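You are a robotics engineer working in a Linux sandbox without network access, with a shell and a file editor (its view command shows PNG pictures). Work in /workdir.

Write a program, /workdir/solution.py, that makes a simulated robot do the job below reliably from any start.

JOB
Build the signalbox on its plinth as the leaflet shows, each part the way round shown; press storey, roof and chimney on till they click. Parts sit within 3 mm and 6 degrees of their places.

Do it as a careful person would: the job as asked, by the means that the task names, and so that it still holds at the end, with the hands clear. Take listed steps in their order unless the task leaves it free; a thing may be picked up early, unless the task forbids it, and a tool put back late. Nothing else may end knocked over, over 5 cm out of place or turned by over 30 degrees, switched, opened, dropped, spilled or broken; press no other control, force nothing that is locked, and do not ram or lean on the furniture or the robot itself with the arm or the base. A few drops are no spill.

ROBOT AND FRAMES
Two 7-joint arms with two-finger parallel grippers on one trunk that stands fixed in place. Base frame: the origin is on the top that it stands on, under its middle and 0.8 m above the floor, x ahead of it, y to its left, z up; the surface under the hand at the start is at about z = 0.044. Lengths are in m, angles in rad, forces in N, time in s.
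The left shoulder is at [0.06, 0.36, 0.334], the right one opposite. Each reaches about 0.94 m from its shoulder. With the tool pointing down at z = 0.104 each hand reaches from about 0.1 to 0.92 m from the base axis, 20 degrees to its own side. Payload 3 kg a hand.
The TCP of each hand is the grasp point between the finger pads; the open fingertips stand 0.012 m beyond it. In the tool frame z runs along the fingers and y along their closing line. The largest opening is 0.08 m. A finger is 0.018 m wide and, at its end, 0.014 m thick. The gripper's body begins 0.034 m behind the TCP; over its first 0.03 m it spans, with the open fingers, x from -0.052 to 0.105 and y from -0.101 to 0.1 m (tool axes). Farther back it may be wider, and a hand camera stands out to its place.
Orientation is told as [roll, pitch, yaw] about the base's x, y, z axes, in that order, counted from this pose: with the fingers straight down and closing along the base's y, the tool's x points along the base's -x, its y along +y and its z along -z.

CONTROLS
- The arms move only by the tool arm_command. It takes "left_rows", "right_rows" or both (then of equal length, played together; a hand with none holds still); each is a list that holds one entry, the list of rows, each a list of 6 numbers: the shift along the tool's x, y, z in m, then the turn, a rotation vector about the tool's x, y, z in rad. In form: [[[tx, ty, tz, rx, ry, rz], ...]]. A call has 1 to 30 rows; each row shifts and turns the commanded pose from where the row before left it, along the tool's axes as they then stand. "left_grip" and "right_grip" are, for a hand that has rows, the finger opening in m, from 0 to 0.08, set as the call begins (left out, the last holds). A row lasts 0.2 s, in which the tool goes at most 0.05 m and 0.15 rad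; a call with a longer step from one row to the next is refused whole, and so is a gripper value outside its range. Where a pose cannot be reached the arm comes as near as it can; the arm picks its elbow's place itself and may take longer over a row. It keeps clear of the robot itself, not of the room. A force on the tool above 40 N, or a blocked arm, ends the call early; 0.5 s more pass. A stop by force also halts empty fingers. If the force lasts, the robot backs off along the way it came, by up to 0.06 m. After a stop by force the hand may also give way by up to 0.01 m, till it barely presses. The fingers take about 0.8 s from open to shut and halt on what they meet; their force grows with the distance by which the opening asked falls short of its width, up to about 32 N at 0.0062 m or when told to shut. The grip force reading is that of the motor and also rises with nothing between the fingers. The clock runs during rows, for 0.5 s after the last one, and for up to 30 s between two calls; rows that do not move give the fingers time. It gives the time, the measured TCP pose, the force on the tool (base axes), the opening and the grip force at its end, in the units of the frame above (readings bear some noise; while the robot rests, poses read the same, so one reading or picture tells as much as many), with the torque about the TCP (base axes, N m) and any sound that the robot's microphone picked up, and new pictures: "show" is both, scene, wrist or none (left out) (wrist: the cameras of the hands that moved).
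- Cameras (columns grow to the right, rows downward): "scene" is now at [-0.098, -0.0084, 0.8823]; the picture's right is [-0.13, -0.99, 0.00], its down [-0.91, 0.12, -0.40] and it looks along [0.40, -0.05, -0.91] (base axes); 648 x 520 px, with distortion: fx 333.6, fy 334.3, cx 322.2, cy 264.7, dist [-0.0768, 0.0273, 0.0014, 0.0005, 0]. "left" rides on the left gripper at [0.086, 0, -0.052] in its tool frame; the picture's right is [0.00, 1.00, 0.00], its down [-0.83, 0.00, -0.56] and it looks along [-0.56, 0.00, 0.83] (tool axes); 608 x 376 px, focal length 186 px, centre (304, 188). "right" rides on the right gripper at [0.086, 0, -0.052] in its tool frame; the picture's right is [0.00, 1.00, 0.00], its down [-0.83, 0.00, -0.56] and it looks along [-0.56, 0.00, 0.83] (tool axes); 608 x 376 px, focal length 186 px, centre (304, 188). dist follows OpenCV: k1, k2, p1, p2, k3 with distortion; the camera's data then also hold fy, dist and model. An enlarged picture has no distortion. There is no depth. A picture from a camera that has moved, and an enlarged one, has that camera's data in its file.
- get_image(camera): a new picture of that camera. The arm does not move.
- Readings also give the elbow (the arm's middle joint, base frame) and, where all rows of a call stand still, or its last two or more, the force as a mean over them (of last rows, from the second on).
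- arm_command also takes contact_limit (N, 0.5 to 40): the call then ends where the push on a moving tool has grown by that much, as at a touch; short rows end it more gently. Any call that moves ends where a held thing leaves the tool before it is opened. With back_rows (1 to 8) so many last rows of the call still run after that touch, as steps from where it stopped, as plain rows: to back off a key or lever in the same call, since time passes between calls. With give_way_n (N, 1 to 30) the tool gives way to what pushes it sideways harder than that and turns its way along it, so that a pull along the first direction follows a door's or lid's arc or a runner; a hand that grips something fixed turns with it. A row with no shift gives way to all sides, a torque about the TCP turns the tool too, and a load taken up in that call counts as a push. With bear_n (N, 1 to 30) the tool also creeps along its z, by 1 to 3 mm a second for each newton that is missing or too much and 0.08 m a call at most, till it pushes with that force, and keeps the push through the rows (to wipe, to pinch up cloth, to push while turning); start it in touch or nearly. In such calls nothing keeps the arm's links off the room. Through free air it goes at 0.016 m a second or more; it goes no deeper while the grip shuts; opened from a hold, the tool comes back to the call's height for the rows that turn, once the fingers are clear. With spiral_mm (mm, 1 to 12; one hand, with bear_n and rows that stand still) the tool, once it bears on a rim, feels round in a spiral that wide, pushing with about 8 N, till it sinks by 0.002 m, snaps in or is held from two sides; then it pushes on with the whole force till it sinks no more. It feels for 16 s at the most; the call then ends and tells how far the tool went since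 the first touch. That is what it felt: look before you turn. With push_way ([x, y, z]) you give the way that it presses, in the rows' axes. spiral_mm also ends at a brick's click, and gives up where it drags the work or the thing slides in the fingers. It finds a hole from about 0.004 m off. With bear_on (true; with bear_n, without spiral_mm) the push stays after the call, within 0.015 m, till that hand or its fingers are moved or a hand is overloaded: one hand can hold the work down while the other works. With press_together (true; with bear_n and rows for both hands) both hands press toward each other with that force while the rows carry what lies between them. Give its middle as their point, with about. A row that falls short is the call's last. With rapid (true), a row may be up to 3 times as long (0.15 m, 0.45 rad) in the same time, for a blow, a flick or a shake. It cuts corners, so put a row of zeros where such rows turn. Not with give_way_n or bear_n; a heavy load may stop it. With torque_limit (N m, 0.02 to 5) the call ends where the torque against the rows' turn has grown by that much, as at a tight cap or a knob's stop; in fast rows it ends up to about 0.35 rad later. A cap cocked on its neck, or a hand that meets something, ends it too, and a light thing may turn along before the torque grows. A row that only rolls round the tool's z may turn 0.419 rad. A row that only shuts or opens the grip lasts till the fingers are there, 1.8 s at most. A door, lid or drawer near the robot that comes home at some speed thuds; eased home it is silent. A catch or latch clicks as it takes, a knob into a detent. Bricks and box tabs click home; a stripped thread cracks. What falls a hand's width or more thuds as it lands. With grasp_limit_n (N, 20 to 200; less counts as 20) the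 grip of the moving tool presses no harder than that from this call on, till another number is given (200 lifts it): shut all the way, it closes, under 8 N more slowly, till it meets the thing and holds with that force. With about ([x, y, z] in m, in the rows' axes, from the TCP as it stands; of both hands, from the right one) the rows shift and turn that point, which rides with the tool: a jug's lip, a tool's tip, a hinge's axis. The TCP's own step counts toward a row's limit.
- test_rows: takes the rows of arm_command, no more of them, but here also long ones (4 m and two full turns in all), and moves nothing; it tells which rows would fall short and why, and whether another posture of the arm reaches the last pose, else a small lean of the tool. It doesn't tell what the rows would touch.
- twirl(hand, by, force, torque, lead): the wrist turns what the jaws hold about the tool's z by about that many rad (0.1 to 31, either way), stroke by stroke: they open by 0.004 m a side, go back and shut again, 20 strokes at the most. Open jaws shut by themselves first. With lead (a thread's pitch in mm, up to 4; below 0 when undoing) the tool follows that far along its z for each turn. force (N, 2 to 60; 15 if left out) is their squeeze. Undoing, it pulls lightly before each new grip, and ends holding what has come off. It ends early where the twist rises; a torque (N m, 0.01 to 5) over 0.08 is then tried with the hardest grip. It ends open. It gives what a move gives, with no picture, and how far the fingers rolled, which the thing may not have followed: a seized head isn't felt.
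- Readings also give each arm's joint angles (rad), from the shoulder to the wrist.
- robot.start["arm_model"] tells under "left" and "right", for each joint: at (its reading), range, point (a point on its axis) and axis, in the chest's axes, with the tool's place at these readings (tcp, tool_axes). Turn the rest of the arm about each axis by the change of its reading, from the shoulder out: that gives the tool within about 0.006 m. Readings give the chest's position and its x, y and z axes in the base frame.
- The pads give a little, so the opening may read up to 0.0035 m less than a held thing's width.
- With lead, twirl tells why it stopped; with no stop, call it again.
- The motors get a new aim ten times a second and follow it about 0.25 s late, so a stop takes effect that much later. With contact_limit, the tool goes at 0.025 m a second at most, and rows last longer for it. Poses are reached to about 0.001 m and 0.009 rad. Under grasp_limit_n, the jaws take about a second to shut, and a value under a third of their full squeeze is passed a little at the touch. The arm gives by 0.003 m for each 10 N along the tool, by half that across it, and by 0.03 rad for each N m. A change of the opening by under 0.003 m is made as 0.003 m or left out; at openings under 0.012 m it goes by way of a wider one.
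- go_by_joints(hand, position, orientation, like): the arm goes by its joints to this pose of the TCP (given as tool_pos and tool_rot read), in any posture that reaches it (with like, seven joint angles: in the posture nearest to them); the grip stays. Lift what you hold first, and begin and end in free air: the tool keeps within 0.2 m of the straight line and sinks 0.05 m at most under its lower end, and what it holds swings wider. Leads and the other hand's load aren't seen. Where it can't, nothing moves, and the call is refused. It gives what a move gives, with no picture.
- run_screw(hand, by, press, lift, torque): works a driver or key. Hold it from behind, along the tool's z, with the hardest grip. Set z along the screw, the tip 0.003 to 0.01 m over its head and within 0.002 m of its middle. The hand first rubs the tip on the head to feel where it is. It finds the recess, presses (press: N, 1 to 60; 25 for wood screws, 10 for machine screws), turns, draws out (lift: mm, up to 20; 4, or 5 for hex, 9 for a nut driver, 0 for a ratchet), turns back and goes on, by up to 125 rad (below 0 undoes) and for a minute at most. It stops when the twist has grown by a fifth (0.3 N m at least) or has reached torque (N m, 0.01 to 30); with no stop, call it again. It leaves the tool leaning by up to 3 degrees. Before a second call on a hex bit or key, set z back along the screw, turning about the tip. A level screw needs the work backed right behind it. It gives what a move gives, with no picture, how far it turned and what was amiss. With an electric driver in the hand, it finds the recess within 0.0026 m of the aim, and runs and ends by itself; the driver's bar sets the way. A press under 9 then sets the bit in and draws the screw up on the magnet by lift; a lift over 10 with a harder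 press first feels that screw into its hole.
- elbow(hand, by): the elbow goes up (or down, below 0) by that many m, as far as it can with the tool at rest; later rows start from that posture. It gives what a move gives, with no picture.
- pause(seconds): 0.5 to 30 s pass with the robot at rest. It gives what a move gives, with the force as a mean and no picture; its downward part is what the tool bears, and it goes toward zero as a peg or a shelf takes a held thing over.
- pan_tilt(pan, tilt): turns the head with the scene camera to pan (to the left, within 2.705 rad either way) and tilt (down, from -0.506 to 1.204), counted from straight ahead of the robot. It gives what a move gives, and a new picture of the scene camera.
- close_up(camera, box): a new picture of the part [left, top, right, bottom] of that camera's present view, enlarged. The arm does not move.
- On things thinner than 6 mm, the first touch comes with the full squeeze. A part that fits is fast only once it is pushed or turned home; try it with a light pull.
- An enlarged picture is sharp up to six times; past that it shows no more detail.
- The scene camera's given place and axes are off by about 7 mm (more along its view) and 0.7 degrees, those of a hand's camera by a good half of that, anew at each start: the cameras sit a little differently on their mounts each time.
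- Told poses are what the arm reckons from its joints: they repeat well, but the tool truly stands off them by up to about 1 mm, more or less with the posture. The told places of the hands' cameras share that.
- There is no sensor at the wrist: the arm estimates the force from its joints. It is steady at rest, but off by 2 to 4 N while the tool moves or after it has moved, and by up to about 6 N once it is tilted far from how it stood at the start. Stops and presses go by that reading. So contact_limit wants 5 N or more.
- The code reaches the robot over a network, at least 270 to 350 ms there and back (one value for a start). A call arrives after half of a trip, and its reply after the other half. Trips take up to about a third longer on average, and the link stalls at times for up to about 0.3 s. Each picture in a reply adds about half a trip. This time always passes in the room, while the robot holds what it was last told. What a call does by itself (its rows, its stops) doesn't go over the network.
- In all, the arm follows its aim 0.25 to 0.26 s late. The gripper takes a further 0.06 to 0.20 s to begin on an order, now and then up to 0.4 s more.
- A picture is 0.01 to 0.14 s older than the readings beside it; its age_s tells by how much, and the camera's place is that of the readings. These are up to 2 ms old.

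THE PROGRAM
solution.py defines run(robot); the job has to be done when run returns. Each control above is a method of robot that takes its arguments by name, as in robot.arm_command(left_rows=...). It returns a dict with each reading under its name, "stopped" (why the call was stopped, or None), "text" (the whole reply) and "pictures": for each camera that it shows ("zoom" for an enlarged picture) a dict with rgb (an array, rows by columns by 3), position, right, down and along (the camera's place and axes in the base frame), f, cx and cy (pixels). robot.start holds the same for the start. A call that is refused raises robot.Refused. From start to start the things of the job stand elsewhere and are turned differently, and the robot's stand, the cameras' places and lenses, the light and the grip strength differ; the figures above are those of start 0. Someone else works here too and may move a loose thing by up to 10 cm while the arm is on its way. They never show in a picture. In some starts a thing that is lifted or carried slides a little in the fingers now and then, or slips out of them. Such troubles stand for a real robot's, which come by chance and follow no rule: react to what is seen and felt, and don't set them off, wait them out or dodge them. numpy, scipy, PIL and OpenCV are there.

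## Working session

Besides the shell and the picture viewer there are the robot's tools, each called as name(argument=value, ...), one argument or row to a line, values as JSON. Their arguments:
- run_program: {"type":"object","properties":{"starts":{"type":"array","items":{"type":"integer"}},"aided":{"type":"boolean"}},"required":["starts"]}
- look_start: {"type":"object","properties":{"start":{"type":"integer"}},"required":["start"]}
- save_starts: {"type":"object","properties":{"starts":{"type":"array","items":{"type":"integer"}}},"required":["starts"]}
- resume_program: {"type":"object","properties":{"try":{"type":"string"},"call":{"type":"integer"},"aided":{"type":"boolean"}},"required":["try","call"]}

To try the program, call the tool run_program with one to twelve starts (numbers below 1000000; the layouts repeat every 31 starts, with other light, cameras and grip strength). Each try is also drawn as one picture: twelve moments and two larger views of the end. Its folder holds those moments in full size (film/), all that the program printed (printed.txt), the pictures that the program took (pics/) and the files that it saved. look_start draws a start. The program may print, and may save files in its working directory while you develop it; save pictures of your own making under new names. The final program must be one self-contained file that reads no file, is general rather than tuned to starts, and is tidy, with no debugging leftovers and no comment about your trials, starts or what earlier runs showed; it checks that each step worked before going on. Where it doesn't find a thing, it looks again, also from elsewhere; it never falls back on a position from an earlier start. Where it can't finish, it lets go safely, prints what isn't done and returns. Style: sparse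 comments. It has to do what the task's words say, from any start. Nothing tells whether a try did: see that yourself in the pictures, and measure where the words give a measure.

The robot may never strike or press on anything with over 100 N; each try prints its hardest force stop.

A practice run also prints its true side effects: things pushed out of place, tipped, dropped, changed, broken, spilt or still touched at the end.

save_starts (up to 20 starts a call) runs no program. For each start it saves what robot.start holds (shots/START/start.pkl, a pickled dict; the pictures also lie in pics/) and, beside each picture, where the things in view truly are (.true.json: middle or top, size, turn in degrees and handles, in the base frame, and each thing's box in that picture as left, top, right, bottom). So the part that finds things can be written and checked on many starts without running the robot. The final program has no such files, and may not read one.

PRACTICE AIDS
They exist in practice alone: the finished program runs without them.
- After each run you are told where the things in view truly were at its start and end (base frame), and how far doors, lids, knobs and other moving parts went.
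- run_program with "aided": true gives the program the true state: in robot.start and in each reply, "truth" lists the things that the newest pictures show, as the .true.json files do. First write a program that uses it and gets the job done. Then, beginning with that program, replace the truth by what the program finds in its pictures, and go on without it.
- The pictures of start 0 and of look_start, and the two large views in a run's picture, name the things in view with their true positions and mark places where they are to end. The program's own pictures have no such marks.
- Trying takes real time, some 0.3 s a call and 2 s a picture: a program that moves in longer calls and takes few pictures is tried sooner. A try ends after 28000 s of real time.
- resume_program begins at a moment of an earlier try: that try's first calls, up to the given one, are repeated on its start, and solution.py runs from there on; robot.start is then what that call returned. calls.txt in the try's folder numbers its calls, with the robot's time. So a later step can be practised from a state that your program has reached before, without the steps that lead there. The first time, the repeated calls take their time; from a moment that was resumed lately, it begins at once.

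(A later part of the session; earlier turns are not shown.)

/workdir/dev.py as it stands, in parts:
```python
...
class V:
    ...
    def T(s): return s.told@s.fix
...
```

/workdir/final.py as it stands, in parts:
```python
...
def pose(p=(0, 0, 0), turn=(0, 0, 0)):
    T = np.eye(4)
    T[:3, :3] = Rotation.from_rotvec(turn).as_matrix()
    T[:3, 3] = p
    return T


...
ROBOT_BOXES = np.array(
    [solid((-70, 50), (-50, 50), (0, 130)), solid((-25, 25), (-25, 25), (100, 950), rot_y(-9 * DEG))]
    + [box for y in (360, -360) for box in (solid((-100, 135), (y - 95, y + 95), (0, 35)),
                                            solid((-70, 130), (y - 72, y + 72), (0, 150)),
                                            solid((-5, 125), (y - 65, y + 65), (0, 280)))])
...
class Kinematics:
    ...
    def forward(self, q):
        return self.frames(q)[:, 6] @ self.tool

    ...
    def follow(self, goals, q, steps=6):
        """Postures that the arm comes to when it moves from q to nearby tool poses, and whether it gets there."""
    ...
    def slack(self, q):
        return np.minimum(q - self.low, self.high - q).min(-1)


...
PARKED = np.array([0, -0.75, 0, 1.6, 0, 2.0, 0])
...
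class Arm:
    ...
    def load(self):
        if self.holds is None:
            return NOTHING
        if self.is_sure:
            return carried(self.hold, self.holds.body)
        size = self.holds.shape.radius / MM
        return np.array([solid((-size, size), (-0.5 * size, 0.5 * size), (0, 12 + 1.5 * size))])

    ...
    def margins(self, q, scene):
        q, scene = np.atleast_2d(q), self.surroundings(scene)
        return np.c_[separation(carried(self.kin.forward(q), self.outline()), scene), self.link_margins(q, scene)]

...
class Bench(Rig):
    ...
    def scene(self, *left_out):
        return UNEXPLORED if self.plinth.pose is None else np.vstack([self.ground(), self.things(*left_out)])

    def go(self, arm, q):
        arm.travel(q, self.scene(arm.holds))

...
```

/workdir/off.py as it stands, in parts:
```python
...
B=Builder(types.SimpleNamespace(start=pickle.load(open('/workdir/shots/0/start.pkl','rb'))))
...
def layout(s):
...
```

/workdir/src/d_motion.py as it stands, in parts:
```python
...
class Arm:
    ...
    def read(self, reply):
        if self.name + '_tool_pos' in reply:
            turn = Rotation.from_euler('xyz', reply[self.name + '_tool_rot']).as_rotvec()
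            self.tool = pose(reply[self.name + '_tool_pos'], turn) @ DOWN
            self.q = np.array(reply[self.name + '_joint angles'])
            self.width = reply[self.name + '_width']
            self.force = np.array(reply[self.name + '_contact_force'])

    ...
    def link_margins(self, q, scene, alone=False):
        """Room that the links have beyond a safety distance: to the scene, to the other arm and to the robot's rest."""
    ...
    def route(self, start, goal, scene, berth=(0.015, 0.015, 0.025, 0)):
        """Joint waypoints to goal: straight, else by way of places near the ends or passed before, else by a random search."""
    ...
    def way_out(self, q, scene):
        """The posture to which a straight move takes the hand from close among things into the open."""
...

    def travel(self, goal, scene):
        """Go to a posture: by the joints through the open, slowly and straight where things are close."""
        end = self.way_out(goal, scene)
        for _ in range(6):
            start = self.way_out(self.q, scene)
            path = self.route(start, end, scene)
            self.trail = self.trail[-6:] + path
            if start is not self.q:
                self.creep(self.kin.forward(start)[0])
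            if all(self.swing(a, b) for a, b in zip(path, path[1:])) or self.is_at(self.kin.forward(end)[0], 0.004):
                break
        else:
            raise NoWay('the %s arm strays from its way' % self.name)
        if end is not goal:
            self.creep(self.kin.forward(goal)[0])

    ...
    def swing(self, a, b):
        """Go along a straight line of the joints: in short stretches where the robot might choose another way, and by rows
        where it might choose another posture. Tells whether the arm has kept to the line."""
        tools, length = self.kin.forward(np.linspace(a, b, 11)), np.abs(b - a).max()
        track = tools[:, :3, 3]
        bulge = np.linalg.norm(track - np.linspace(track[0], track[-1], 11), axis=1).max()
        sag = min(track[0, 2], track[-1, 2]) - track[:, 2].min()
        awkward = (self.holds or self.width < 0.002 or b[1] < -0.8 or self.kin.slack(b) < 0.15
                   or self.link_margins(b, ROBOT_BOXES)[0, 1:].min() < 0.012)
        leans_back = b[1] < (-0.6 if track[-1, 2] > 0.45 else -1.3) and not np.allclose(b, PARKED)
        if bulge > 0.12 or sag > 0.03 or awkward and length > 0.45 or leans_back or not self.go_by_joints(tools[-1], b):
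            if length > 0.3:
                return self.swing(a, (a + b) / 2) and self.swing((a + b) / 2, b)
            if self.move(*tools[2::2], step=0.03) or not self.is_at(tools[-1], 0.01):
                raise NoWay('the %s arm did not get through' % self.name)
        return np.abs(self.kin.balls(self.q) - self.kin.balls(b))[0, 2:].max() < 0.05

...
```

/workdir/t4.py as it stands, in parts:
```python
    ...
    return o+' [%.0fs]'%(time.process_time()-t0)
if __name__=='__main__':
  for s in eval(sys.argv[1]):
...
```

View /workdir/runs/037_start328/film.png

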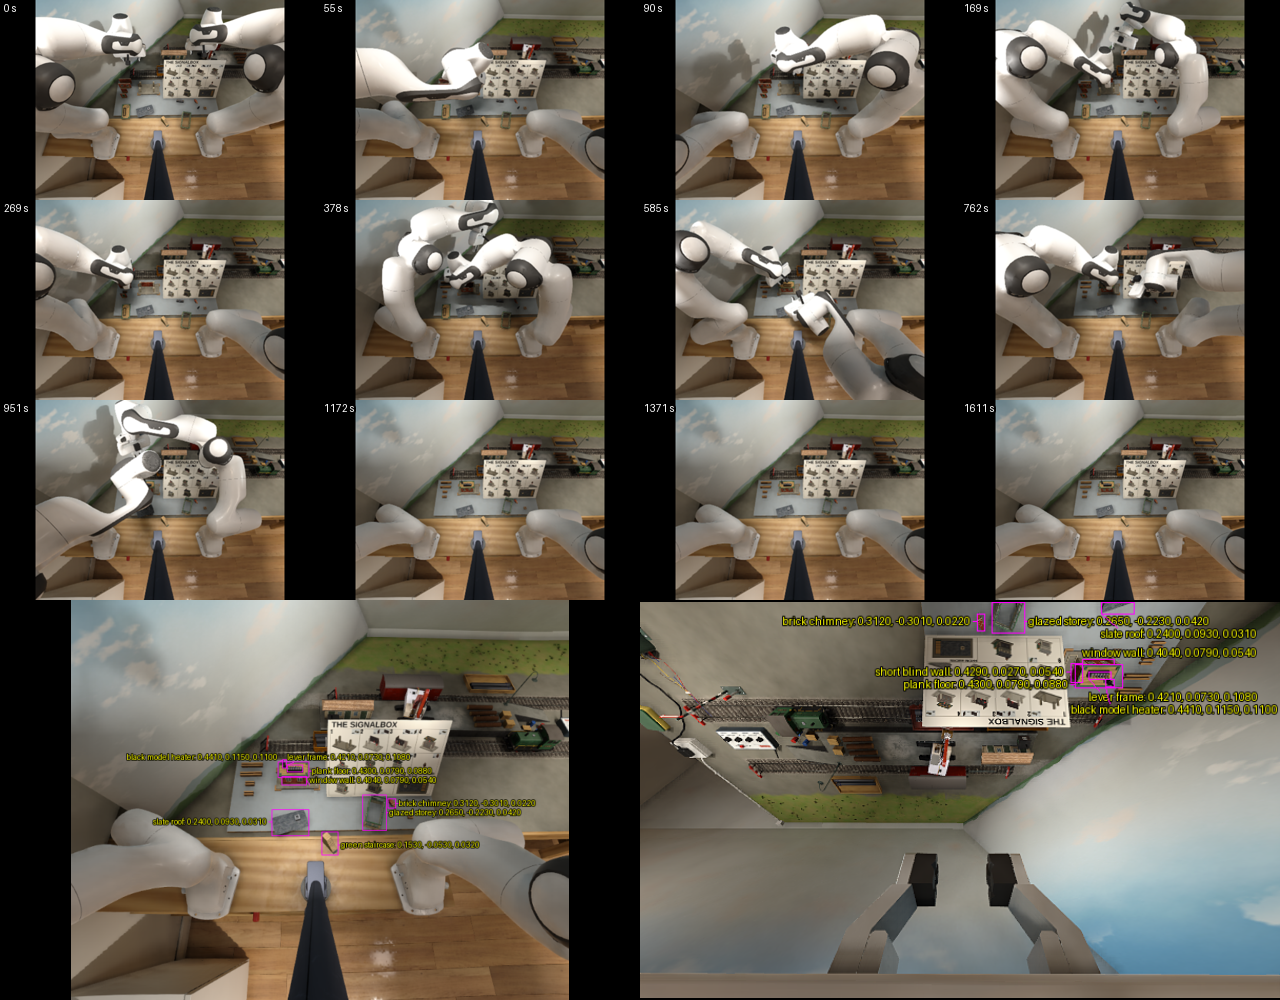

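```bash
cd /workdir && cat off.py && cat src/f_bench.py
```

```text
from dev import *
import time,types
exec(open('/workdir/src/d_motion.py').read());exec(open('/workdir/src/f_bench.py').read());exec(open('/workdir/src/g_grasp.py').read());exec(open('/workdir/src/h_plan.py').read());exec(open('/workdir/src/i_build.py').read())
class FakeArm:
    def __init__(s,**k): s.__dict__.update(k)
def mkviews(L,final=True):
    arms={n:FakeArm(name=n,mount_error=np.eye(4),white=np.ones(3,np.float32)) for n in('left','right')}
    vs=[]
    for i,l in enumerate(L):
        a=arms[l['cam']];a.mount_error=l['mount'];a.white=l['white']
        v=View(l['pic'],a,l['hands']);v.tag=l['tag'];v.id=i;v.l=l;vs.append(v)
    return arms,vs
def show(v,items,scale=1.5,crop=True,gain=1.3):
    o=types.SimpleNamespace(rgb=v.rgb,T=v.camera,proj=lambda P:v.project(P)[0])
    im=draw(o,items,scale,crop,gain).copy()
    if im.size: cv2.putText(im,'%d %s'%(v.id,v.arm.name[0]),(3,14),0,0.5,(0,255,255))
    return im
rng=np.random.default_rng(0)
import glob
RUNS=[os.path.basename(r) for r in sorted(glob.glob('/workdir/runs/012_*'))]
B=Builder(types.SimpleNamespace(start=pickle.load(open('/workdir/shots/0/start.pkl','rb'))))
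for a in B.arms: a.q=PARKED;a.tool=a.kin.forward(PARKED)[0]
PT=B.named
NAMES={'plinth': 'stone plinth', 'floor': 'plank floor', 'heater': 'black model heater', 'storey': 'glazed storey', 'roof': 'slate roof', 'chimney': 'brick chimney', 'stairs': 'green staircase'}
def desc(T): return '%s %s'%(np.round(T[:3,3]*1e3,1),np.round(Rotation.from_matrix(T[:3,:3]).as_euler('xyz',True),2))
def tr(L,n): return L[-1]['truth'].get(NAMES.get(n,n))
def prep(run):
    L=load(run);arms,vs=mkviews(L);cal=pickle.load(open('/workdir/cal.pkl','rb'))
    B.plinth.pose=L[-1]['poses']['plinth'][0]
    if run in cal:
        for n,a in arms.items(): a.mount_error=cal[run][0][n]
        B.plinth.pose=cal[run][1]
    for p in B.parts: p.pose=None
    return L,vs
def err(p,T,t):
    d=np.linalg.norm(apply(T,p.shape.centre)-t['centre'])*1e3
    per=360/p.turns;y=(heading(T)/DEG-t['yaw']+per/2)%per-per/2
    return d,y,np.arccos(np.clip(T[2,2],-1,1))/DEG-t['tilt']
def truepose(p,L,views):
    t=tr(L,p.name);c=t['centre'];G=[]
    if t['tilt']>60:
        for r in TOPPLED[:4]:
            for y in np.arange(24)*np.pi/12: G.append(shift(*c)@rot_z(y)@r@shift(*-p.shape.centre))
    else:
        a=t['tilt']*DEG
        for y in np.arange(12)*np.pi/6: G.append(shift(*c)@pose(turn=(a*np.cos(y),a*np.sin(y),0))@rot_z(t['yaw']*DEG)@shift(*-p.shape.centre))
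    G=np.array(G);P,s=climb(p.shape,G,views,[.003]*3,rng,150,20)
    P,s=climb(p.shape,P[:5],views,[.003]*3+[.0015]*5,rng,300)
    return fit(p.shape,P[0],views).pose
def layout(s):
    t=truth(s);w=t['long blind wall']['centre'];K=shift(w[0]-.0678,w[1]-.1797,.024)@rot_z(-np.pi/2);B.plinth.pose=K
    for p in B.parts:
        d=t.get(NAMES.get(p.name,p.name));p.fitted=False;p.stays=[];p.patience=0.6;p.visited=[]
        if d is None: p.pose=shift(.16,.12,0);continue
        y,a=d['yaw']*DEG,d['tilt']*DEG
        if p.name=='chimney': R=rot_z(y)@rot_y(-a)
        elif d['tilt']>60: R=rot_z(y)@(rot_x(a) if p.name=='lever frame' else rot_y(a))
        else:
            k=apply(inv(K),d['centre']);R=(rot_y(-a) if k[1]+.222<k[0]+.251 else rot_x(-a))@rot_z(y)
        p.pose=shift(*d['centre'])@R@shift(*-p.shape.centre)
    B.racks=np.array([solid(np.multiply((-1,1),w.body[0,12]/MM),(side*2.5,side*8),(0,15),w.pose) for w in B.parts[:4] for side in (1,-1)])


# ---------------------------------------------------------------- the bench, and looking at it

BOARD_TOP, PLINTH_TOP = 0.014, 0.024
UNEXPLORED = np.array([solid((-100, 1200), (-900, 900), (-100, 120)), solid((360, 1200), (-900, 900), (0, 290)),
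                       solid((550, 700), (-900, 900), (0, 1200), rot_z(53.3 * DEG)), *ROBOT_BOXES])
# Table top and board, and the room to keep out of, as they lie around the plinth.
GROUND = np.array([solid((-900, 900), (-700, 900), (-100, -24)), solid((-251, 549), (-222, 98), (-100, -10))])
FURNISHING = np.array([
    solid((122, 550), (0, 30), (0, 306), shift(0, -0.090, -0.005) @ rot_x(-30 * DEG)),
    solid((122, 550), (-60, 110), (-10, 40)), solid((122, 550), (-25, 110), (40, 100)),
    solid((122, 550), (10, 110), (100, 255)), solid((45, 900), (112, 215), (-24, 80)),
    solid((60, 900), (215, 600), (-24, 150)), solid((380, 650), (130, 330), (-24, 300)),
    solid((-165, 100), (112, 215), (-24, -18)), solid((-162, -102), (131, 195), (-24, 20)),
    solid((-900, 900), (280, 400), (-24, 1200), rot_z(53.3 * DEG)), solid((440, 460), (-182, -162), (-10, 0)),
    *[solid((-162, 100), ys, (-24, -10)) for ys in ((134, 139), (185, 190))],
    *[solid(xs, ys, (-10, -4)) for xs in ((-79, -53), (77, 103)) for ys in ((-54, -28), (28, 54))]])
PATCHES = [('left', 0.42, 0.25), ('left', 0.23, 0.25), ('left', 0.24, -0.02),
           ('right', 0.24, -0.1), ('right', 0.22, -0.33)]
FAR_PATCHES = [('left', 0.55, 0.12), ('left', 0.28, 0.45), ('left', 0.08, 0.12),
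               ('right', 0.08, -0.15), ('right', 0.25, -0.52)]
PLAINEST_LAST = ['window wall', 'door wall', 'long blind wall', 'short blind wall', 'roof', 'storey', 'floor',
                 'stairs', 'chimney', 'heater', 'lever frame']


def lattice(xs, ys, step):
    x, y = np.meshgrid(np.arange(*xs, step), np.arange(*ys, step))
    return np.c_[x.ravel(), y.ravel(), np.zeros(x.size)]


def disc(middle, radius, step):
    points = lattice((-radius, radius), (-radius, radius), step)
    return points[np.linalg.norm(points, axis=1) < radius] + (middle[0], middle[1], 0)


WORKSPACE = lattice((0.08, 0.53), (-0.52, 0.46), 0.007)
TABLE = lattice((0, 0.75), (-0.6, 0.6), 0.007)


def in_sight(eyes, points, boxes):
    """For each eye, which of the points no box hides."""
    c, R, h = split(boxes)
    start = np.einsum('ebi,bij->ebj', eyes[:, None] - c, R)[:, None].astype(np.float32)
    rate = np.einsum('pbi,bij->pbj', points[:, None] - c, R).astype(np.float32) - start + np.float32(1e-9)
    middle, spread = -start / rate, h.astype(np.float32) / np.abs(rate)
    enter, leave = (middle - spread).max(-1), (middle + spread).min(-1)
    return ~((enter < leave) & (leave > 0) & (enter < 0.99)).any(2)


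def insight(part, eyes, boxes, count=80):
    """How firmly a picture from each eye would fix the part's pose."""
    shape, T = part.shape, part.pose
    points, runs = apply(T, shape.points[:count]), shape.runs[:count] @ T[:3, :3].T
    outlook = ((apply(inv(T), eyes) - shape.centre) @ OUTLOOKS.T).argmax(1)
    rays = points - eyes[:, None]
    pull = np.cross(rays, runs) / (rays ** 2).sum(2, keepdims=True)
    pull *= (shape.edge_shows[outlook, :count] & in_sight(eyes, points, boxes))[..., None]
    J = np.concatenate([pull, np.cross(points - part.middle(), pull) / shape.radius], 2)
    return J.transpose(0, 2, 1) @ J


def outline_of(target):
    return target.outline() if isinstance(target, Part) else target


def sight_worth(target, eyes, boxes, earlier):
    """What a picture of a part, or of some points, from each eye would add to those from the earlier eyes."""
    if isinstance(target, Part):
        firmness = insight(target, np.vstack([eyes] + earlier), boxes)
        return np.linalg.det(4 * np.eye(6) + firmness[len(eyes):].sum(0) + firmness[:len(eyes)]) ** 0.5
    ways = unit(np.vstack([eyes] + earlier) - target.mean(0))
    aside = np.linalg.norm(np.cross(ways[:len(eyes), None], ways[len(eyes):]), axis=2).min(1, initial=1)
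    return in_sight(eyes, target[::1 + len(target) // 40], boxes).mean(1) ** 2 * (0.15 + aside)


class Bench(Rig):
    def __init__(self, robot):
        super().__init__(robot)
        self.plinth, self.parts = plinth_part(), kit_parts()
        self.named = {part.name: part for part in self.parts + [self.plinth]}
        self.racks, self.sightings, self.plinth_views, self.posts = NOTHING, [], [], []

    def ground(self):
        return carried(self.plinth.pose, GROUND)

    def things(self, *left_out):
        """Boxes for all that stands on the ground."""
        if self.plinth.pose is None:
            return ROBOT_BOXES
        names = [part.name for part in left_out if part]
        known = [part.boxes() for name, part in self.named.items() if part.pose is not None and name not in names]
        return np.vstack([carried(self.plinth.pose, FURNISHING), ROBOT_BOXES, self.racks] + known)

    def scene(self, *left_out):
        return UNEXPLORED if self.plinth.pose is None else np.vstack([self.ground(), self.things(*left_out)])

    def go(self, arm, q):
        arm.travel(q, self.scene(arm.holds))

    def park(self, arm):
        if np.abs(arm.q - PARKED).max() > 0.3:
            try:
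                self.go(arm, PARKED)
            except NoWay:
                self.go(arm.other, PARKED)
                self.go(arm, PARKED)

    def snap(self, arm, points, margin=0.01):
        """An enlarged picture of the points from where the arm stands."""
        local = apply(inv(arm.eye()), points)
        depth = np.maximum(local[:, 2:], 0.03)
        uv, border = local[:, :2] / depth * FOCAL + FRAME / 2, margin / depth * FOCAL
        low, high = np.clip((uv - border).min(0), 0, FRAME), np.clip((uv + border).max(0), 0, FRAME)
        half = FRAME / 2 * np.clip(((high - low) / FRAME).max(), 1 / 6, 1)
        middle = np.clip((low + high) / 2, half, FRAME - half)
        box = np.round(np.r_[middle - half, middle + half]).astype(int).tolist()
        picture = self.call('close_up', camera=arm.name, box=box)['pictures']['zoom']
        return View(picture, arm, np.vstack([arm.bulk(), arm.other.bulk(), ROBOT_BOXES]))

    def move_to_see(self, arm, target, distances, slants, blockers, earlier):
        """Bring the camera to where it adds most to the earlier sights of the target; tells whether it could."""
        points, scene = outline_of(target), self.scene(arm.holds)
        aims = [rot_z(azimuth) @ rot_y(np.pi - slant * DEG) @ shift(z=-distance)
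                for distance in np.atleast_1d(distances) for slant in slants for azimuth in np.arange(12) * np.pi / 6]
        aims = shift(*(points.min(0) + points.max(0)) / 2) @ np.array(aims)
        blockers = np.vstack([blockers, arm.other.bulk()])
        worth = sight_worth(target, aims[:, :3, 3], blockers, [eye[:3, 3] for eye in earlier])
        holds = np.array([rot_z(roll * DEG) @ rot_x(-0.25) @ inv(CAMERA) for roll in (90, 30, 150, -90)])
        goals, worth = (aims[:, None] @ holds).reshape(-1, 4, 4), np.repeat(worth, len(holds))
        free = separation(carried(goals, arm.outline()), arm.surroundings(scene)) > 0.025
        free &= worth > 0.15 * (worth * free).max()
        q, ease = arm.reach(goals[free], scene)
        merit = np.clip(ease - 0.03, 0, 0.6) * worth[free] * arm.nearness(q) ** 0.5
        for eye in earlier:
            merit *= 1 + 0.15 * np.linalg.norm(goals[free, :3, 1] - eye[:3, 0], axis=1)
        for k in np.argsort(-merit)[:min(4, np.count_nonzero(merit))]:
            with contextlib.suppress(NoWay):
                self.go(arm, q[k])
                return True
        return False

    def look(self, arm, target, distances, slants, count, blockers, earlier=(), margin=0.01):
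        views = []
        for _ in range(count):
            eyes = [view.camera for view in [*earlier, *views]]
            if not self.move_to_see(arm, target, distances, slants, blockers, eyes):
                break
            views.append(self.snap(arm, outline_of(target), margin))
        return views

    def look_at(self, target, *how, **more):
        """The same, with the nearer arm if it can."""
        for arm in self.arms if outline_of(target)[:, 1].mean() > -0.04 else self.arms[::-1]:
            if arm.holds is None:
                self.park(arm.other)
                views = self.look(arm, target, *how, **more)
                if views:
                    return views
        return []

    def places(self, points, scene):
        """Poses at the points on which a loose part can rest: level, or sloping over the board's edge."""
        table, board = self.ground()
        low, high = table[2] + table[14], board[2] + board[14]
        points = np.c_[points[:, :2], np.full(len(points), high)]
        edge = board[None] + np.r_[np.zeros(14), 1]
        out = point_distance(points, edge)[:, 0]
        level = standing_at(points - np.outer(out > 0, UP) * (high - low))
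        near = np.abs(out - 0.01) < 0.035
        fall = np.hstack([point_distance(points[near] + MM * axis, edge) - out[near, None] for axis in np.eye(3)[:2]])
        sloping = standing_at(points[near] - np.outer(np.clip(0.25 * out[near], -0.004, 0.012), UP))
        sloping[:, :3, :3] = Rotation.from_rotvec(0.25 * np.cross(UP, unit(np.c_[fall, 0 * out[near]]))).as_matrix()
        places = np.vstack([level, sloping])
        return places[point_distance(places[:, :3, 3] + (0, 0, 0.016), scene).min(1) > 0]

    def find_plinth(self):
        self.park(self.right)
        area, views = lattice((0.25, 0.56), (-0.1, 0.26), 0.007) + (0, 0, BOARD_TOP), []
        for _ in range(3):
            views += self.look(self.left, area, 0.45, (15, 30), 3, self.things(), views)
            self.left.white = white_of(views)
            for guess in sweep(self.plinth, UPRIGHT, standing_at(area), views, NOTHING, self.random, 3)[0]:
                closer = self.look(self.left, self.plinth.outline(guess), 0.36, (20, 35, 50), 4, self.things())
                if self.calibrate(closer, guess):
                    return
        raise Trouble('the plinth is not to be seen')

    def calibrate(self, views, T):
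        """Learn from pictures of the plinth where it stands and how the cameras sit."""
        for tolerances in ([0.008] * 5 + [0.004] * 5 + [0.002] * 5, [0.003] * 3 + [0.0015] * 4):
            seen = Sighting(self.plinth, T, views, tolerances, self.random)
            seen.home = shift(*T[:2, 3], PLINTH_TOP) @ rot_z(heading(T))
            seen.hold = within((1e3, 1e3, 0.3), (0.03, 0.03, 100))
            reconcile([seen], self.arms)
            T = seen.pose
        self.note('calibrate', T, seen.shares, seen.trust)
        if len(views) < 3 or np.median(seen.shares * (seen.trust > 0.2)) < 0.65:
            return False
        self.plinth.pose, self.plinth_views, self.sightings = shift(*T[:3, 3]) @ rot_z(heading(T)), views, [seen]
        return True

    def scan(self, patches):
        views = []
        for name, *middle in patches:
            arm, points = getattr(self, name), self.places(disc(middle, 0.19, 0.03), self.scene(*self.parts))[:, :3, 3]
            self.park(arm.other)
            if len(points):
                views += self.look(arm, points + (0, 0, 0.02), 0.42, (5, 20, 32), 2, self.things(*self.parts))
        return views

    def guesses(self, part, rests, points, views, count=6):
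        scene, things = self.scene(part), self.things(part)
        places = np.vstack([self.places(points, scene), self.perches(points, part)])
        return sweep(part, rests, places, [view.behind(things) for view in views], scene, self.random, count)

    def perches(self, points, part):
        """Poses at the points on top of the plinth and, for a part that was dropped, of the other parts."""
        below = [other.boxes() for other in self.named.values()
                 if other.pose is not None and other is not part and (part.dropped or other is self.plinth)]
        eye = np.array([0.3, 0, 20])
        depths = box_depths(eye, points - eye, np.vstack(below))
        return standing_at(eye + (points - eye)[depths < 1] * depths[depths < 1, None])

    def survey(self):
        self.find_plinth()
        views = self.scan(PATCHES)
        self.right.white = white_of([view for view in views if view.arm is self.right] or views)
        closer = self.look(self.right, self.plinth.outline(), 0.27, (20, 35, 50), 4, self.things(self.plinth))
        self.calibrate(self.plinth_views + [view.behind(self.things(self.plinth)) for view in closer], self.plinth.pose)
        for part in map(self.named.get, PLAINEST_LAST):
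            part.pose = self.guesses(part, UPRIGHT + part.topples, WORKSPACE, views)[0][0]
            self.note('survey', part)
        walls = [(part.pose, part.body[0, 12] / MM) for part in self.parts if 'wall' in part.name]
        self.racks = np.array([solid((-half, half), (side * 2.5, side * 8), (0, 15), T)
                               for T, half in walls for side in (1, -1)])

    def examine(self, part, guess):
        """Look closely where the part may lie, and tell whether it is there."""
        part.pose, things, views = guess, self.things(part), []
        for count in (2, 1):
            views += self.look_at(part, 0.25, (20, 35, 50), count, things, views, margin=0.025)
            if not views:
                break
            shown = [view.behind(things) for view in views]
            found = np.vstack([self.guesses(part, rests, disc(part.middle(), 0.022, 0.005), views, 4)[0]
                               for rests in [UPRIGHT + TOPPLED] + [LEANING] * part.dropped])
            poses = np.vstack([[guess], part.lookalikes(guess), found])
            poses, scores = climb(part.shape, poses, shown, [0.003] * 3 + [0.0015] * 3, self.random, 300)
            seen = max((Sighting(part, T, shown, [0.002] * 3 + [0.001] * 3, self.random)
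                        for T in poses[distinct(part.shape, poses, scores, 4, 0.002)]), key=Sighting.merit)
            self.note('examine', part.name, seen.merit(), seen.shares, seen.scores)
            if seen.merit() > (0.5 if np.median(seen.shares) > 0.8 else 0.6) and len(views) > 1:
                self.settle(part, seen)
                self.sightings.append(seen)
                reconcile(self.sightings, self.arms)
                part.pose = seen.pose
                if part.name == 'storey':
                    self.orient(part, shown)
                self.note('found', part, seen.trust)
                return True
            if seen.merit() < 0.48:
                break
        part.pose = None
        return False

    def settle(self, part, seen):
        """Where the part is seen to lie about level on the table or the board, take it to lie just so."""
        reconcile(self.sightings + [seen], self.arms)
        up = seen.pose[2, :3]
        lean = np.cross(seen.pose[:3, np.abs(up).argmax()] * np.sign(up[np.abs(up).argmax()]), UP)
        level = nudge(seen.pose, np.r_[0, 0, 0, lean])
        for floor in self.ground():
            sink = part.outline(level)[:, 2].min() - floor[2] - floor[14]
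            if np.linalg.norm(lean) < 2 * DEG and abs(sink) < 0.003:
                seen.home, seen.hold = raised(level, -sink), within((1e3, 1e3, 0.7), (0.3, 0.3, 100))

    def locate(self, part):
        """Find the part: where it was seen last, else around there, else anywhere in reach."""
        if part.pose is not None:
            guess = part.pose
            part.forget()
            if self.examine(part, guess):
                return
        around = disc(part.last_seen, 0.18, 0.007)
        for attempt in range(4):
            if attempt % 2:
                points, views = TABLE, self.scan(PATCHES + FAR_PATCHES)
            else:
                targets = np.vstack([self.places(around, self.scene(*self.parts))[:, :3, 3], part.last_seen])
                points = around
                views = self.look_at(targets, 0.38 - 0.03 * attempt, (5, 20, 32), 3 + attempt, self.things(*self.parts))
            poses, scores = self.guesses(part, UPRIGHT + TOPPLED, points, views)
            if part.dropped or attempt > 1:
                leaning, their_scores = self.guesses(part, LEANING, points, views)
                poses = np.vstack([poses, leaning])[np.argsort(-np.r_[scores, their_scores - 0.02])]
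                scores = np.sort(np.r_[scores, their_scores - 0.02])[::-1]
            middles = poses[:, :3, :3] @ part.shape.centre + poses[:, :3, 3]
            fresh = [k for k in range(len(poses)) if (np.linalg.norm(middles[:k] - middles[k], axis=1) > 0.02).all()]
            self.note('search', part.name, middles[fresh], scores[fresh], poses[0])
            if any(self.examine(part, poses[k]) for k in fresh[:1 + (attempt + 1) // 2]):
                return
        raise Trouble('the %s is not to be found' % part.name)

    def neighbours(self, part):
        """The loose parts around this one, the nearest first."""
        loose = [other for other in self.parts if other is not part and other.pose is not None and not other.fitted]
        apart = {other: np.linalg.norm(other.middle() - part.middle()) for other in loose}
        return sorted((other for other in loose if apart[other] < 0.24), key=apart.get)

    def nearest_arm(self, part):
        return min(self.arms, key=lambda arm: np.linalg.norm(arm.tool[:3, 3] - part.middle()))

    def review(self, part):
        """Make sure that the loose parts around this one still lie where they were seen."""
        others = self.neighbours(part)
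        view = others and self.snap(self.nearest_arm(part), np.vstack([other.outline() for other in others]))
        for other in others:
            shown = view.behind(self.things(other))
            if shown.shows(apply(other.pose, other.shape.spots)).mean() > 0.7:
                seen = Sighting(other, other.pose, [shown], [0.003] * 2 + [0.0015] * 3, self.random)
                self.note('review', other.name, seen.merit())
                if seen.merit() < 0.4:
                    with contextlib.suppress(Trouble):
                        self.locate(other)

    def orient(self, storey, views):
        """The storey's shape is the same when turned round: look till its sign or door tells which way it lies."""
        foot = np.array([(x, y, 12) for x in range(-58, 59, 29) for y in (-31, -12, 12, 31)
                         if abs(x) > 56 or abs(y) > 29]) * MM
        for _ in range(4):
            if abs(way_round(storey.pose, views)) < 1.5:
                more = self.look_at(apply(storey.pose, foot), 0.25, (45, 60), 1, self.things(), views, margin=0.02)
                views = views + [view.behind(self.things(storey)) for view in more]
        self.note('way round', way_round(storey.pose, views), len(views))
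        if way_round(storey.pose, views) < 0:
            storey.pose = storey.pose @ rot_z(np.pi)

    def note(self, *words):
        pass
```

```bash
cd /workdir && sed -n '/^class Kinematics/,$p' src/b_arm.py; cat devtail.py; cat body_main.py
```

```text
class Kinematics:
    def __init__(self, model, chest):
        self.zero = np.array(model['at'])
        self.low, self.high = np.array(model['range']).T
        self.axes = unit(np.array(model['axis']))
        self.points = np.array(model['point']) + chest
        self.tool = np.eye(4)
        self.tool[:3, :3] = Rotation.from_matrix(np.array(model['tool_axes']).T).as_matrix()
        self.tool[:3, 3] = np.array(model['tcp']) + chest
        self.cross = np.array([np.cross(np.eye(3), a) for a in self.axes])
        self._place_balls()

    def _place_balls(self):
        shoulder, _, upper, elbow, wrist = self.points[:5]
        a = self.axes
        fore = a[4] * np.sign(a[4] @ (wrist - elbow))
        bulge = a[5] * np.sign(a[0] @ UP)  # the two forearms are mirror images
        balls = [(0, shoulder + s * 0.06 * a[1], 0.072) for s in (1, -1)]
        balls += [(1, shoulder + s * (upper - shoulder), 0.062) for s in (0.35, 0.6, 0.85)]
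        balls += [(2, elbow + s * 0.055 * a[3], 0.068) for s in (1, -1)]
        balls += [(4, wrist - back * fore + out * bulge, r) for back, out, r in (
            (0.34, 0, 0.062), (0.28, 0, 0.062), (0.21, 0, 0.06), (0.14, 0.04, 0.05),
            (0.07, 0.07, 0.045), (0, 0.07, 0.058), (0, 0, 0.055))]
        balls += [(5, apply(self.tool, (0, 0, z)), 0.05) for z in (-0.19, -0.25)]
        balls += [(5, (wrist + apply(self.tool, (0, 0, -0.21))) / 2, 0.055)]
        self.arm_balls = len(balls)
        balls += [(6, apply(self.tool, p), r) for p, r in (
            ((0, 0, -0.135), 0.06), ((0, 0, -0.07), 0.055), ((0, 0.07, -0.075), 0.048),
            ((0, -0.07, -0.075), 0.048), ((0.09, 0, -0.065), 0.028), ((-0.035, 0, -0.06), 0.04),
            ((0, 0.04, -0.008), 0.03), ((0, -0.04, -0.008), 0.03))]
        self.ball_link, self.ball_at, self.ball_size = (np.array(x) for x in zip(*balls))

    def spin(self, joint, angles):
        t, K = np.asarray(angles)[:, None, None], self.cross[joint]
        return np.eye(3) + np.sin(t) * K + (1 - np.cos(t)) * (K @ K)

    def frames(self, q):
        t = (np.atleast_2d(q) - self.zero)[..., None, None]
        G = np.zeros((len(t), 7, 4, 4))
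        G[..., :3, :3] = np.eye(3) + np.sin(t) * self.cross + (1 - np.cos(t)) * (self.cross @ self.cross)
        G[..., :3, 3] = self.points - (G[..., :3, :3] @ self.points[..., None])[..., 0]
        G[..., 3, 3] = 1
        for i in range(1, 7):
            G[:, i] = G[:, i - 1] @ G[:, i]
        return G

    def forward(self, q):
        return self.frames(q)[:, 6] @ self.tool

    def balls(self, q):
        G = self.frames(q)[:, self.ball_link]
        return (G[..., :3, :3] @ self.ball_at[..., None])[..., 0] + G[..., :3, 3]

    def follow(self, goals, q, steps=6):
        """Postures that the arm comes to when it moves from q to nearby tool poses, and whether it gets there."""
        q = q + np.zeros((len(goals), 1))
        for k in range(steps + 1):
            G = self.frames(q)
            T = G[:, 6] @ self.tool
            error = np.c_[goals[:, :3, 3] - T[:, :3, 3],
                          0.3 * turn_of(goals[:, :3, :3] @ T[:, :3, :3].transpose(0, 2, 1))]
            if k == steps:
                return q, np.linalg.norm(error, axis=1) < 0.001
            axes = (G[..., :3, :3] @ self.axes[..., None])[..., 0]
            points = (G[..., :3, :3] @ self.points[..., None])[..., 0] + G[..., :3, 3]
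            Jt = np.concatenate([np.cross(axes, T[:, None, :3, 3] - points), 0.3 * axes], 2)
            step = (Jt @ np.linalg.solve(Jt.transpose(0, 2, 1) @ Jt + 1e-4 * np.eye(6), error[..., None]))[..., 0]
            q += step / np.maximum(1, np.abs(step).max(1, keepdims=True) / 0.25)
            q = np.clip(q, self.low + 0.03, self.high - 0.03)

    def postures(self, goals, rolls=40):
        """All postures for a batch of tool poses, over a sweep of the last joint: which pose, and joint angles."""
        a, p = self.axes, self.points
        shoulder, elbow, wrist = p[0], p[3], p[4]
        which = np.repeat(np.arange(len(goals)), rolls)
        t7 = np.tile(np.linspace(self.low[6] + 0.1, self.high[6] - 0.1, rolls), len(goals)) - self.zero[6]
        G = (goals @ inv(self.tool))[which]
        R6 = G[:, :3, :3] @ self.spin(6, -t7)
        to_shoulder = shoulder - (R6 @ (wrist - p[6]) + G[:, :3, :3] @ p[6] + G[:, :3, 3])
        fore, upper = wrist - elbow, shoulder - elbow
        lengths = np.linalg.norm([fore, upper], axis=1)
        bend = (lengths @ lengths - (to_shoulder ** 2).sum(1)) / (2 * lengths.prod())
        now = turn_between(a[3], fore, upper)
        t4 = now - np.sign(now) * np.arccos(np.clip(bend, -1, 1))
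        R4 = self.spin(3, t4)
        found = []
        for side in (1, -1):
            t5, t6, fits = two_turns(a[4], a[5], (to_shoulder[:, None] @ R6)[:, 0], upper @ R4 - fore, side)
            R3 = R6 @ (R4 @ self.spin(4, t5) @ self.spin(5, t6)).transpose(0, 2, 1)
            for flip in (1, -1):
                t1, t2, _ = two_turns(a[0], a[1], a[2], R3 @ a[2], flip)
                rest = (self.spin(0, t1) @ self.spin(1, t2)).transpose(0, 2, 1) @ R3
                q = self.zero + np.c_[t1, t2, turn_between(a[2], a[1], rest @ a[1]), t4, t5, t6, t7]
                middle = (self.low + self.high) / 2
                q = (q - middle + np.pi) % (2 * np.pi) + middle - np.pi
                good = fits & (np.abs(bend) < 1) & (self.slack(q) > 0.05) & (np.abs(q[:, 2]) < 2.0)
                found.append(np.c_[which, q][good])
        found = np.vstack(found)
        return found[:, 0].astype(int), found[:, 1:]

    def slack(self, q):
        return np.minimum(q - self.low, self.high - q).min(-1)


import pickle, time, traceback, warnings
warnings.simplefilter('ignore')
NAMES = {'plinth': 'stone plinth', 'floor': 'plank floor', 'heater': 'black model heater', 'storey': 'glazed storey', 'roof': 'slate roof', 'chimney': 'brick chimney', 'stairs': 'green staircase'}
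np.set_printoptions(suppress=True, linewidth=200)
def desc(T): return '%s %s' % (np.round(T[:3, 3] * 1e3, 1), np.round(Rotation.from_matrix(T[:3, :3]).as_euler('xyz', True), 1))
class Dev(BASE):
    def __init__(s, robot):
        s.cpu = 0; s.last = ''; s.spans = []; s.log = []; s.moves = []; s.truth = {}; s.tag = ''; s.t = 0; s.n = 0; s.out = open('notes.txt', 'w', buffering=1); s.raw = open('raw.txt', 'w', buffering=1); s.brief = []
        super().__init__(robot); s.take(robot.start)
    def take(s, r):
        for t in r.get('truth') or []:
            if 'size' in t: s.truth[t['name']] = t
    def call(s, c, **a):
        if c == 'go_by_joints':
            h = getattr(s, a['hand']); s.moves.append([a['hand'], h.q, np.array(a['like']), h.other.q, h.width, False])
        cpu = time.process_time() - s.cpu
        try: r = super().call(c, **a)
        except Declined as e:
            if c == 'go_by_joints': s.moves[-1][-1] = True
            else: s.note('REFUSED', c, str(e)[:150])
            raise
        except Trouble as e:
            s.n += 1; s.note('in', c, [desc(x.tool) for x in s.arms]); raise
        s.cpu = time.process_time()
        if c == 'go_by_joints': s.spans.append((a['hand'], s.moves[-1][1], s.moves[-1][2], h.q, bool(h.holds), r['time_s'] - s.t - cpu, s.n, s.last))
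        s.last = c
        s.take(r); s.t = r.get('time_s', s.t); s.n += 1
        if c != 'close_up': print('##', s.n, c, {k: (len(v[0]) if 'rows' in k else v) for k, v in a.items() if k not in ('like', 'orientation')}, '\n', r['text'], file=s.raw)
        extra = [l for l in r['text'].split('\n') if l.strip() and not l.strip().startswith(('left_', 'right_', 'left joints', 'right joints', 'chest', 'head', 'time_s', 'stopped', 'truth', 'stops so far', 'hardest press'))] if c != 'close_up' else []
        if r['stopped'] or extra: s.note('stop', str(r['stopped']).split(';')[0][-60:], extra or '')
        if c == 'close_up': s.pic = r['pictures']['zoom']
        return r
    def snap(s, arm, points, *a, **k):
        v = super().snap(arm, points, *a, **k); v.id = len(s.log)
        s.log.append(dict(tag=s.tag, cam=arm.name, pic=s.pic, hands=v.hands, mount=arm.mount_error.copy(), white=arm.white, TL=s.left.tool, TR=s.right.tool, wl=s.left.width, wr=s.right.width,
                          truth=dict(s.truth), t=s.t, n=s.n, racks=s.racks, holds={a.name: (a.holds.name, a.hold) for a in s.arms if a.holds}, poses={n: (p.pose, p.fitted) for n, p in s.named.items()}))
        return v
    def word(s, x):
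        if isinstance(x, Part):
            t = s.truth.get(NAMES.get(x.name, x.name))
            return '%s %s' % (x.name, desc(x.pose)) + (' off truth %s' % np.round((x.middle() - t['centre']) * 1e3, 1) if t else '')
        return desc(x) if getattr(x, 'shape', 0) == (4, 4) else np.round(x, 2) if isinstance(x, (float, np.floating, np.ndarray)) else x
    def note(s, *w):
        print('[%d %.0fs p%d]' % (s.n, s.t, len(s.log)), *map(s.word, w), file=s.out)
    def advance(s, part):
        if s.tag != part.name: s.tag = part.name; s.note('=====', part.name)
        return super().advance(part)
    def save(s): pickle.dump(s.log, open('log.pkl', 'wb')); pickle.dump(s.moves, open('moves.pkl', 'wb')); pickle.dump(s.spans, open('spans.pkl', 'wb'))
def run(robot):
    import resource
    d = Dev(robot)
    try:
        d.build()
    except Trouble as e:
        print('GAVE UP', e)
    except Exception:
        print(traceback.format_exc()[-500:])
    finally:
        try: d.withdraw()
        finally: print('%.0fs cpu %.0f mem %d fitted' % (d.t, time.process_time(), resource.getrusage(0).ru_maxrss / 1e3), sum(p.fitted for p in d.parts)); d.save()
```

```bash
cd /workdir && awk 'NF>4' runs/037_start319/calls.txt | head; awk '{print $4}' runs/037_start319/calls.txt | sort | uniq -c; cat runs/037_start319/printed.txt; ls runs/037_start319/pics | wc -l;  ls runs/037_start319/pics | head -5; cat runs/037_start319/pics/$(ls runs/037_start319/pics | grep json | tail -1); ls runs/037_start328/pics | tail -8
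```

```text
    257 arm_command
    155 close_up
    399 go_by_joints
The signalbox is built.
316
000_left.json
000_left.png
000_right.json
000_right.png
000_scene.json
{"position": [0.3352, -0.0006, 0.1678], "right": [0.0024, -1.0, 0.0027], "down": [-0.9009, -0.0033, -0.4341], "along": [0.4341, -0.0014, -0.9009], "f": 378.4, "cx": 536.7, "cy": 286.6, "age_s": 0.089}513_zoom.json
513_zoom.png
522_zoom.json
522_zoom.png
525_zoom.json
525_zoom.png
526_zoom.json
526_zoom.png
```

View /workdir/runs/037_start319/film.png

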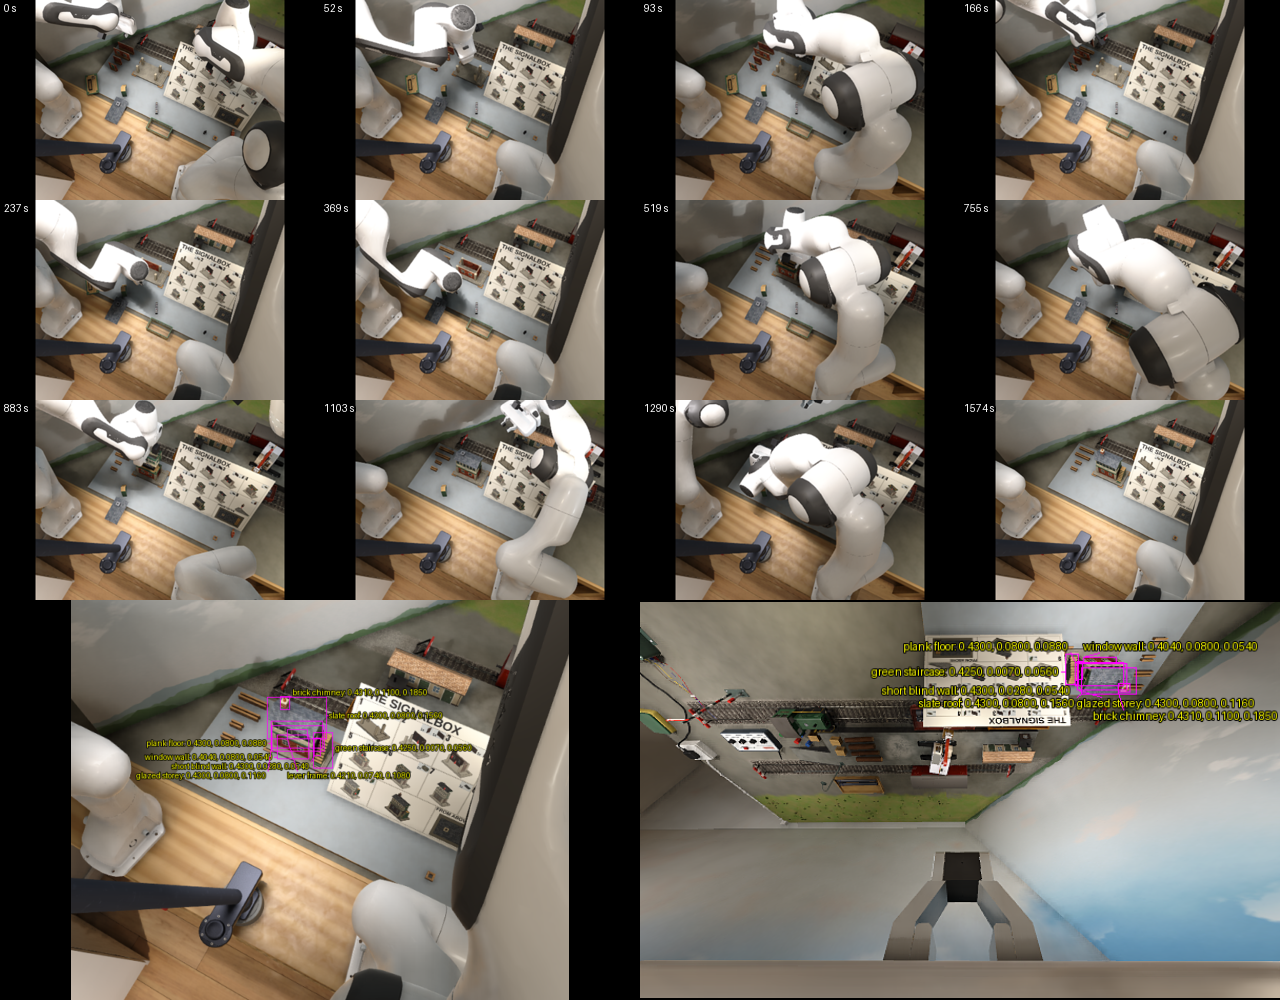

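```bash
cd /workdir && cat > t50.py <<'EOF'
from off import *
import sys,collections
class Fake:
    Refused=KeyError
def fake_call(control,**a):
    B.ncalls+=1
    if control=='go_by_joints':
        arm=getattr(B,a['hand']);q=np.array(a['like']);B.trace.append(('J',arm.q,q))
        B.tt+=1.25+1.28*np.abs(q-arm.q).max()
        arm.q=q;arm.tool=arm.kin.forward(q)[0]
    else:
        arm=B.left if 'left_rows' in a else B.right
        at=arm.aim.copy();q=arm.q
        for r in a[arm.name+'_rows'][0]:
            at=at@pose(r[:3],r[3:]);q=arm.kin.follow(at[None],q,6)[0][0];B.tt+=0.2
        B.tt+=0.9
        B.trace.append(('R',arm.q,q));arm.q=q;arm.tool=arm.kin.forward(q)[0]
        if arm.name+'_grip' in a: arm.width=a[arm.name+'_grip']
    return dict(stopped=None)
B.call=fake_call
layout(0)
for p in B.parts: p.pose=None
def put(arm,q,w):
    arm.q=np.array(q);arm.tool=arm.kin.forward(arm.q)[0];arm.aim=arm.tool.copy();arm.width=w;arm.trail=[]
if __name__=='__main__':
    G=[]
    for f in sorted(glob.glob('runs/03[3-6]_*/moves.pkl')):
        G+=[(m[0],m[2]) for m in pickle.load(open(f,'rb'))]
    r=np.random.default_rng(1);r.shuffle(G)
    N=int(sys.argv[1]);res=collections.Counter();T=collections.Counter();bad=[]
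    n=0
    for name,q in G:
        arm=getattr(B,name);put(arm.other,PARKED,0.08);put(arm,q,0.02)
        if arm.margins(q,B.scene()).min()<0.003 or np.abs(q-PARKED).max()<0.3: continue
        n+=1
        if n>N: break
        for w in (0.0,0.02):
            for way in ('to','from'):
                put(arm,q if way=='to' else PARKED,w);B.ncalls=0;B.trace=[];B.tt=0
                try:
                    B.go(arm,PARKED if way=='to' else q);k='ok'
                    if way=='to' and np.abs(arm.q-PARKED).max()>0.3: k='off'
                except Trouble as e: k=str(e).replace(name,'');bad.append((name,q,w,way))
                res[w,way,k]+=1;T[w,way]+=B.tt/N
    for k in sorted(res): print(k,res[k])
    print({k:round(v,1) for k,v in T.items()})
    pickle.dump(bad,open('bad50.pkl','wb'))
    for b in bad[:8]: print(b[0],np.round(b[1],2),b[2:])
EOF
time python3 t50.py 200
```

```text
(0.0, 'from', 'ok') 198
(0.0, 'from', 'the  arm strays from its way') 2
(0.0, 'to', 'ok') 180
(0.0, 'to', 'the  arm strays from its way') 20
(0.02, 'from', 'ok') 199
(0.02, 'from', 'the  arm strays from its way') 1
(0.02, 'to', 'ok') 200
{(0.0, 'to'): np.float64(13.6), (0.0, 'from'): np.float64(12.7), (0.02, 'to'): np.float64(5.5), (0.02, 'from'): np.float64(6.8)}
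left [ 1.18 -0.46 -0.02  2.48 -0.12  1.58  1.27] (0.0, 'to')
right [ 1.96 -0.42 -0.97  2.59 -0.27  1.53  0.23] (0.0, 'to')
right [ 0.07  0.58  0.96  1.93 -0.66  1.19 -3.36] (0.0, 'to')
left [-0.58  0.07  0.84  2.52 -0.18  1.32 -1.85] (0.0, 'to')
right [-0.27 -0.93  1.27  2.75  0.62  1.42 -1.59] (0.0, 'to')
left [ 2.19 -0.22 -1.01  2.55 -1.12  1.2  -0.31] (0.0, 'to')
right [ 2.04 -1.08 -1.23  2.74 -0.95  1.67 -1.81] (0.0, 'to')
right [-0.19 -0.73  0.72  2.32  0.37  1.63 -1.22] (0.0, 'to')
real	1m44.504s
user	1m41.894s
sys	0m3.832s
```

```bash
cd /workdir && cp -r src src_v9 && python3 - <<'EOF'
f='src/d_motion.py'
s=open(f).read()
a='''        end = self.way_out(goal, scene)
        for _ in range(6):
            start = self.way_out(self.q, scene)
            path = self.route(start, end, scene)
            self.trail'''
b='''        end = self.way_out(goal, scene)
        for attempt in range(7):
            start = self.way_out(self.q, scene)
            first, last = (self.straightened(q, scene) if attempt or self.is_shut() else q for q in (start, end))
            path = [start] * (first is not start) + self.route(first, last, scene) + [end] * (last is not end)
            self.trail'''
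assert a in s; s=s.replace(a,b)
a='''    def travel(self, goal, scene):'''
b='''    def is_shut(self):
        return self.holds is not None or self.width < 0.002

    def leans_back(self, q):
        return q[1] < (-0.6 if self.kin.forward(q)[0, 2, 3] > 0.45 else -1.3)

    def straightened(self, q, scene):
        """The posture with the upper arm raised out of its lean, where the elbow can be swung by the joints."""
        upright = np.r_[q[0], -0.5, q[2:]]
        is_free = self.leans_back(q) and self.margins(np.linspace(q, upright, 12)[1:], scene).min() > 0.015
        return upright if is_free else q

    def travel(self, goal, scene):'''
assert a in s; s=s.replace(a,b)
a='''        awkward = (self.holds or self.width < 0.002 or b[1] < -0.8 or self.kin.slack(b) < 0.15
                   or self.link_margins(b, ROBOT_BOXES)[0, 1:].min() < 0.012)
        leans_back = b[1] < (-0.6 if track[-1, 2] > 0.45 else -1.3) and not np.allclose(b, PARKED)
'''
b='''        awkward = (self.is_shut() or b[1] < -0.8 or self.kin.slack(b) < 0.15
                   or self.link_margins(b, ROBOT_BOXES)[0, 1:].min() < 0.012)
        leans_back = self.leans_back(b) and not np.allclose(b, PARKED)
'''
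assert a in s; s=s.replace(a,b)
open(f,'w').write(s)
EOF
time python3 t50.py 400
```

```text
(0.0, 'from', 'ok') 399
(0.0, 'from', 'the  arm strays from its way') 1
(0.0, 'to', 'ok') 392
(0.0, 'to', 'the  arm strays from its way') 8
(0.02, 'from', 'ok') 400
(0.02, 'to', 'ok') 400
{(0.0, 'to'): np.float64(13.4), (0.0, 'from'): np.float64(12.9), (0.02, 'to'): np.float64(5.7), (0.02, 'from'): np.float64(7.0)}
left [-0.58  0.07  0.84  2.52 -0.18  1.32 -1.85] (0.0, 'to')
left [-0.35 -1.28  0.38  2.88  0.93  1.39 -2.65] (0.0, 'to')
left [-0.09 -0.65  0.4   2.67  0.4   1.27 -2.56] (0.0, 'to')
left [ 1.25 -0.19 -0.95  2.28  0.31  1.78  0.78] (0.0, 'from')
left [ 0.23  0.53  1.05  2.04 -0.57  1.43 -3.12] (0.0, 'to')
left [-0.19 -1.2   0.23  2.86  0.75  1.28 -1.28] (0.0, 'to')
left [-0.27 -0.83  0.96  2.43  0.44  1.59 -1.8 ] (0.0, 'to')
left [-0.09  0.22  0.71  2.42 -0.26  0.58 -0.74] (0.0, 'to')
real	3m44.056s
user	3m36.725s
sys	0m8.589s
```

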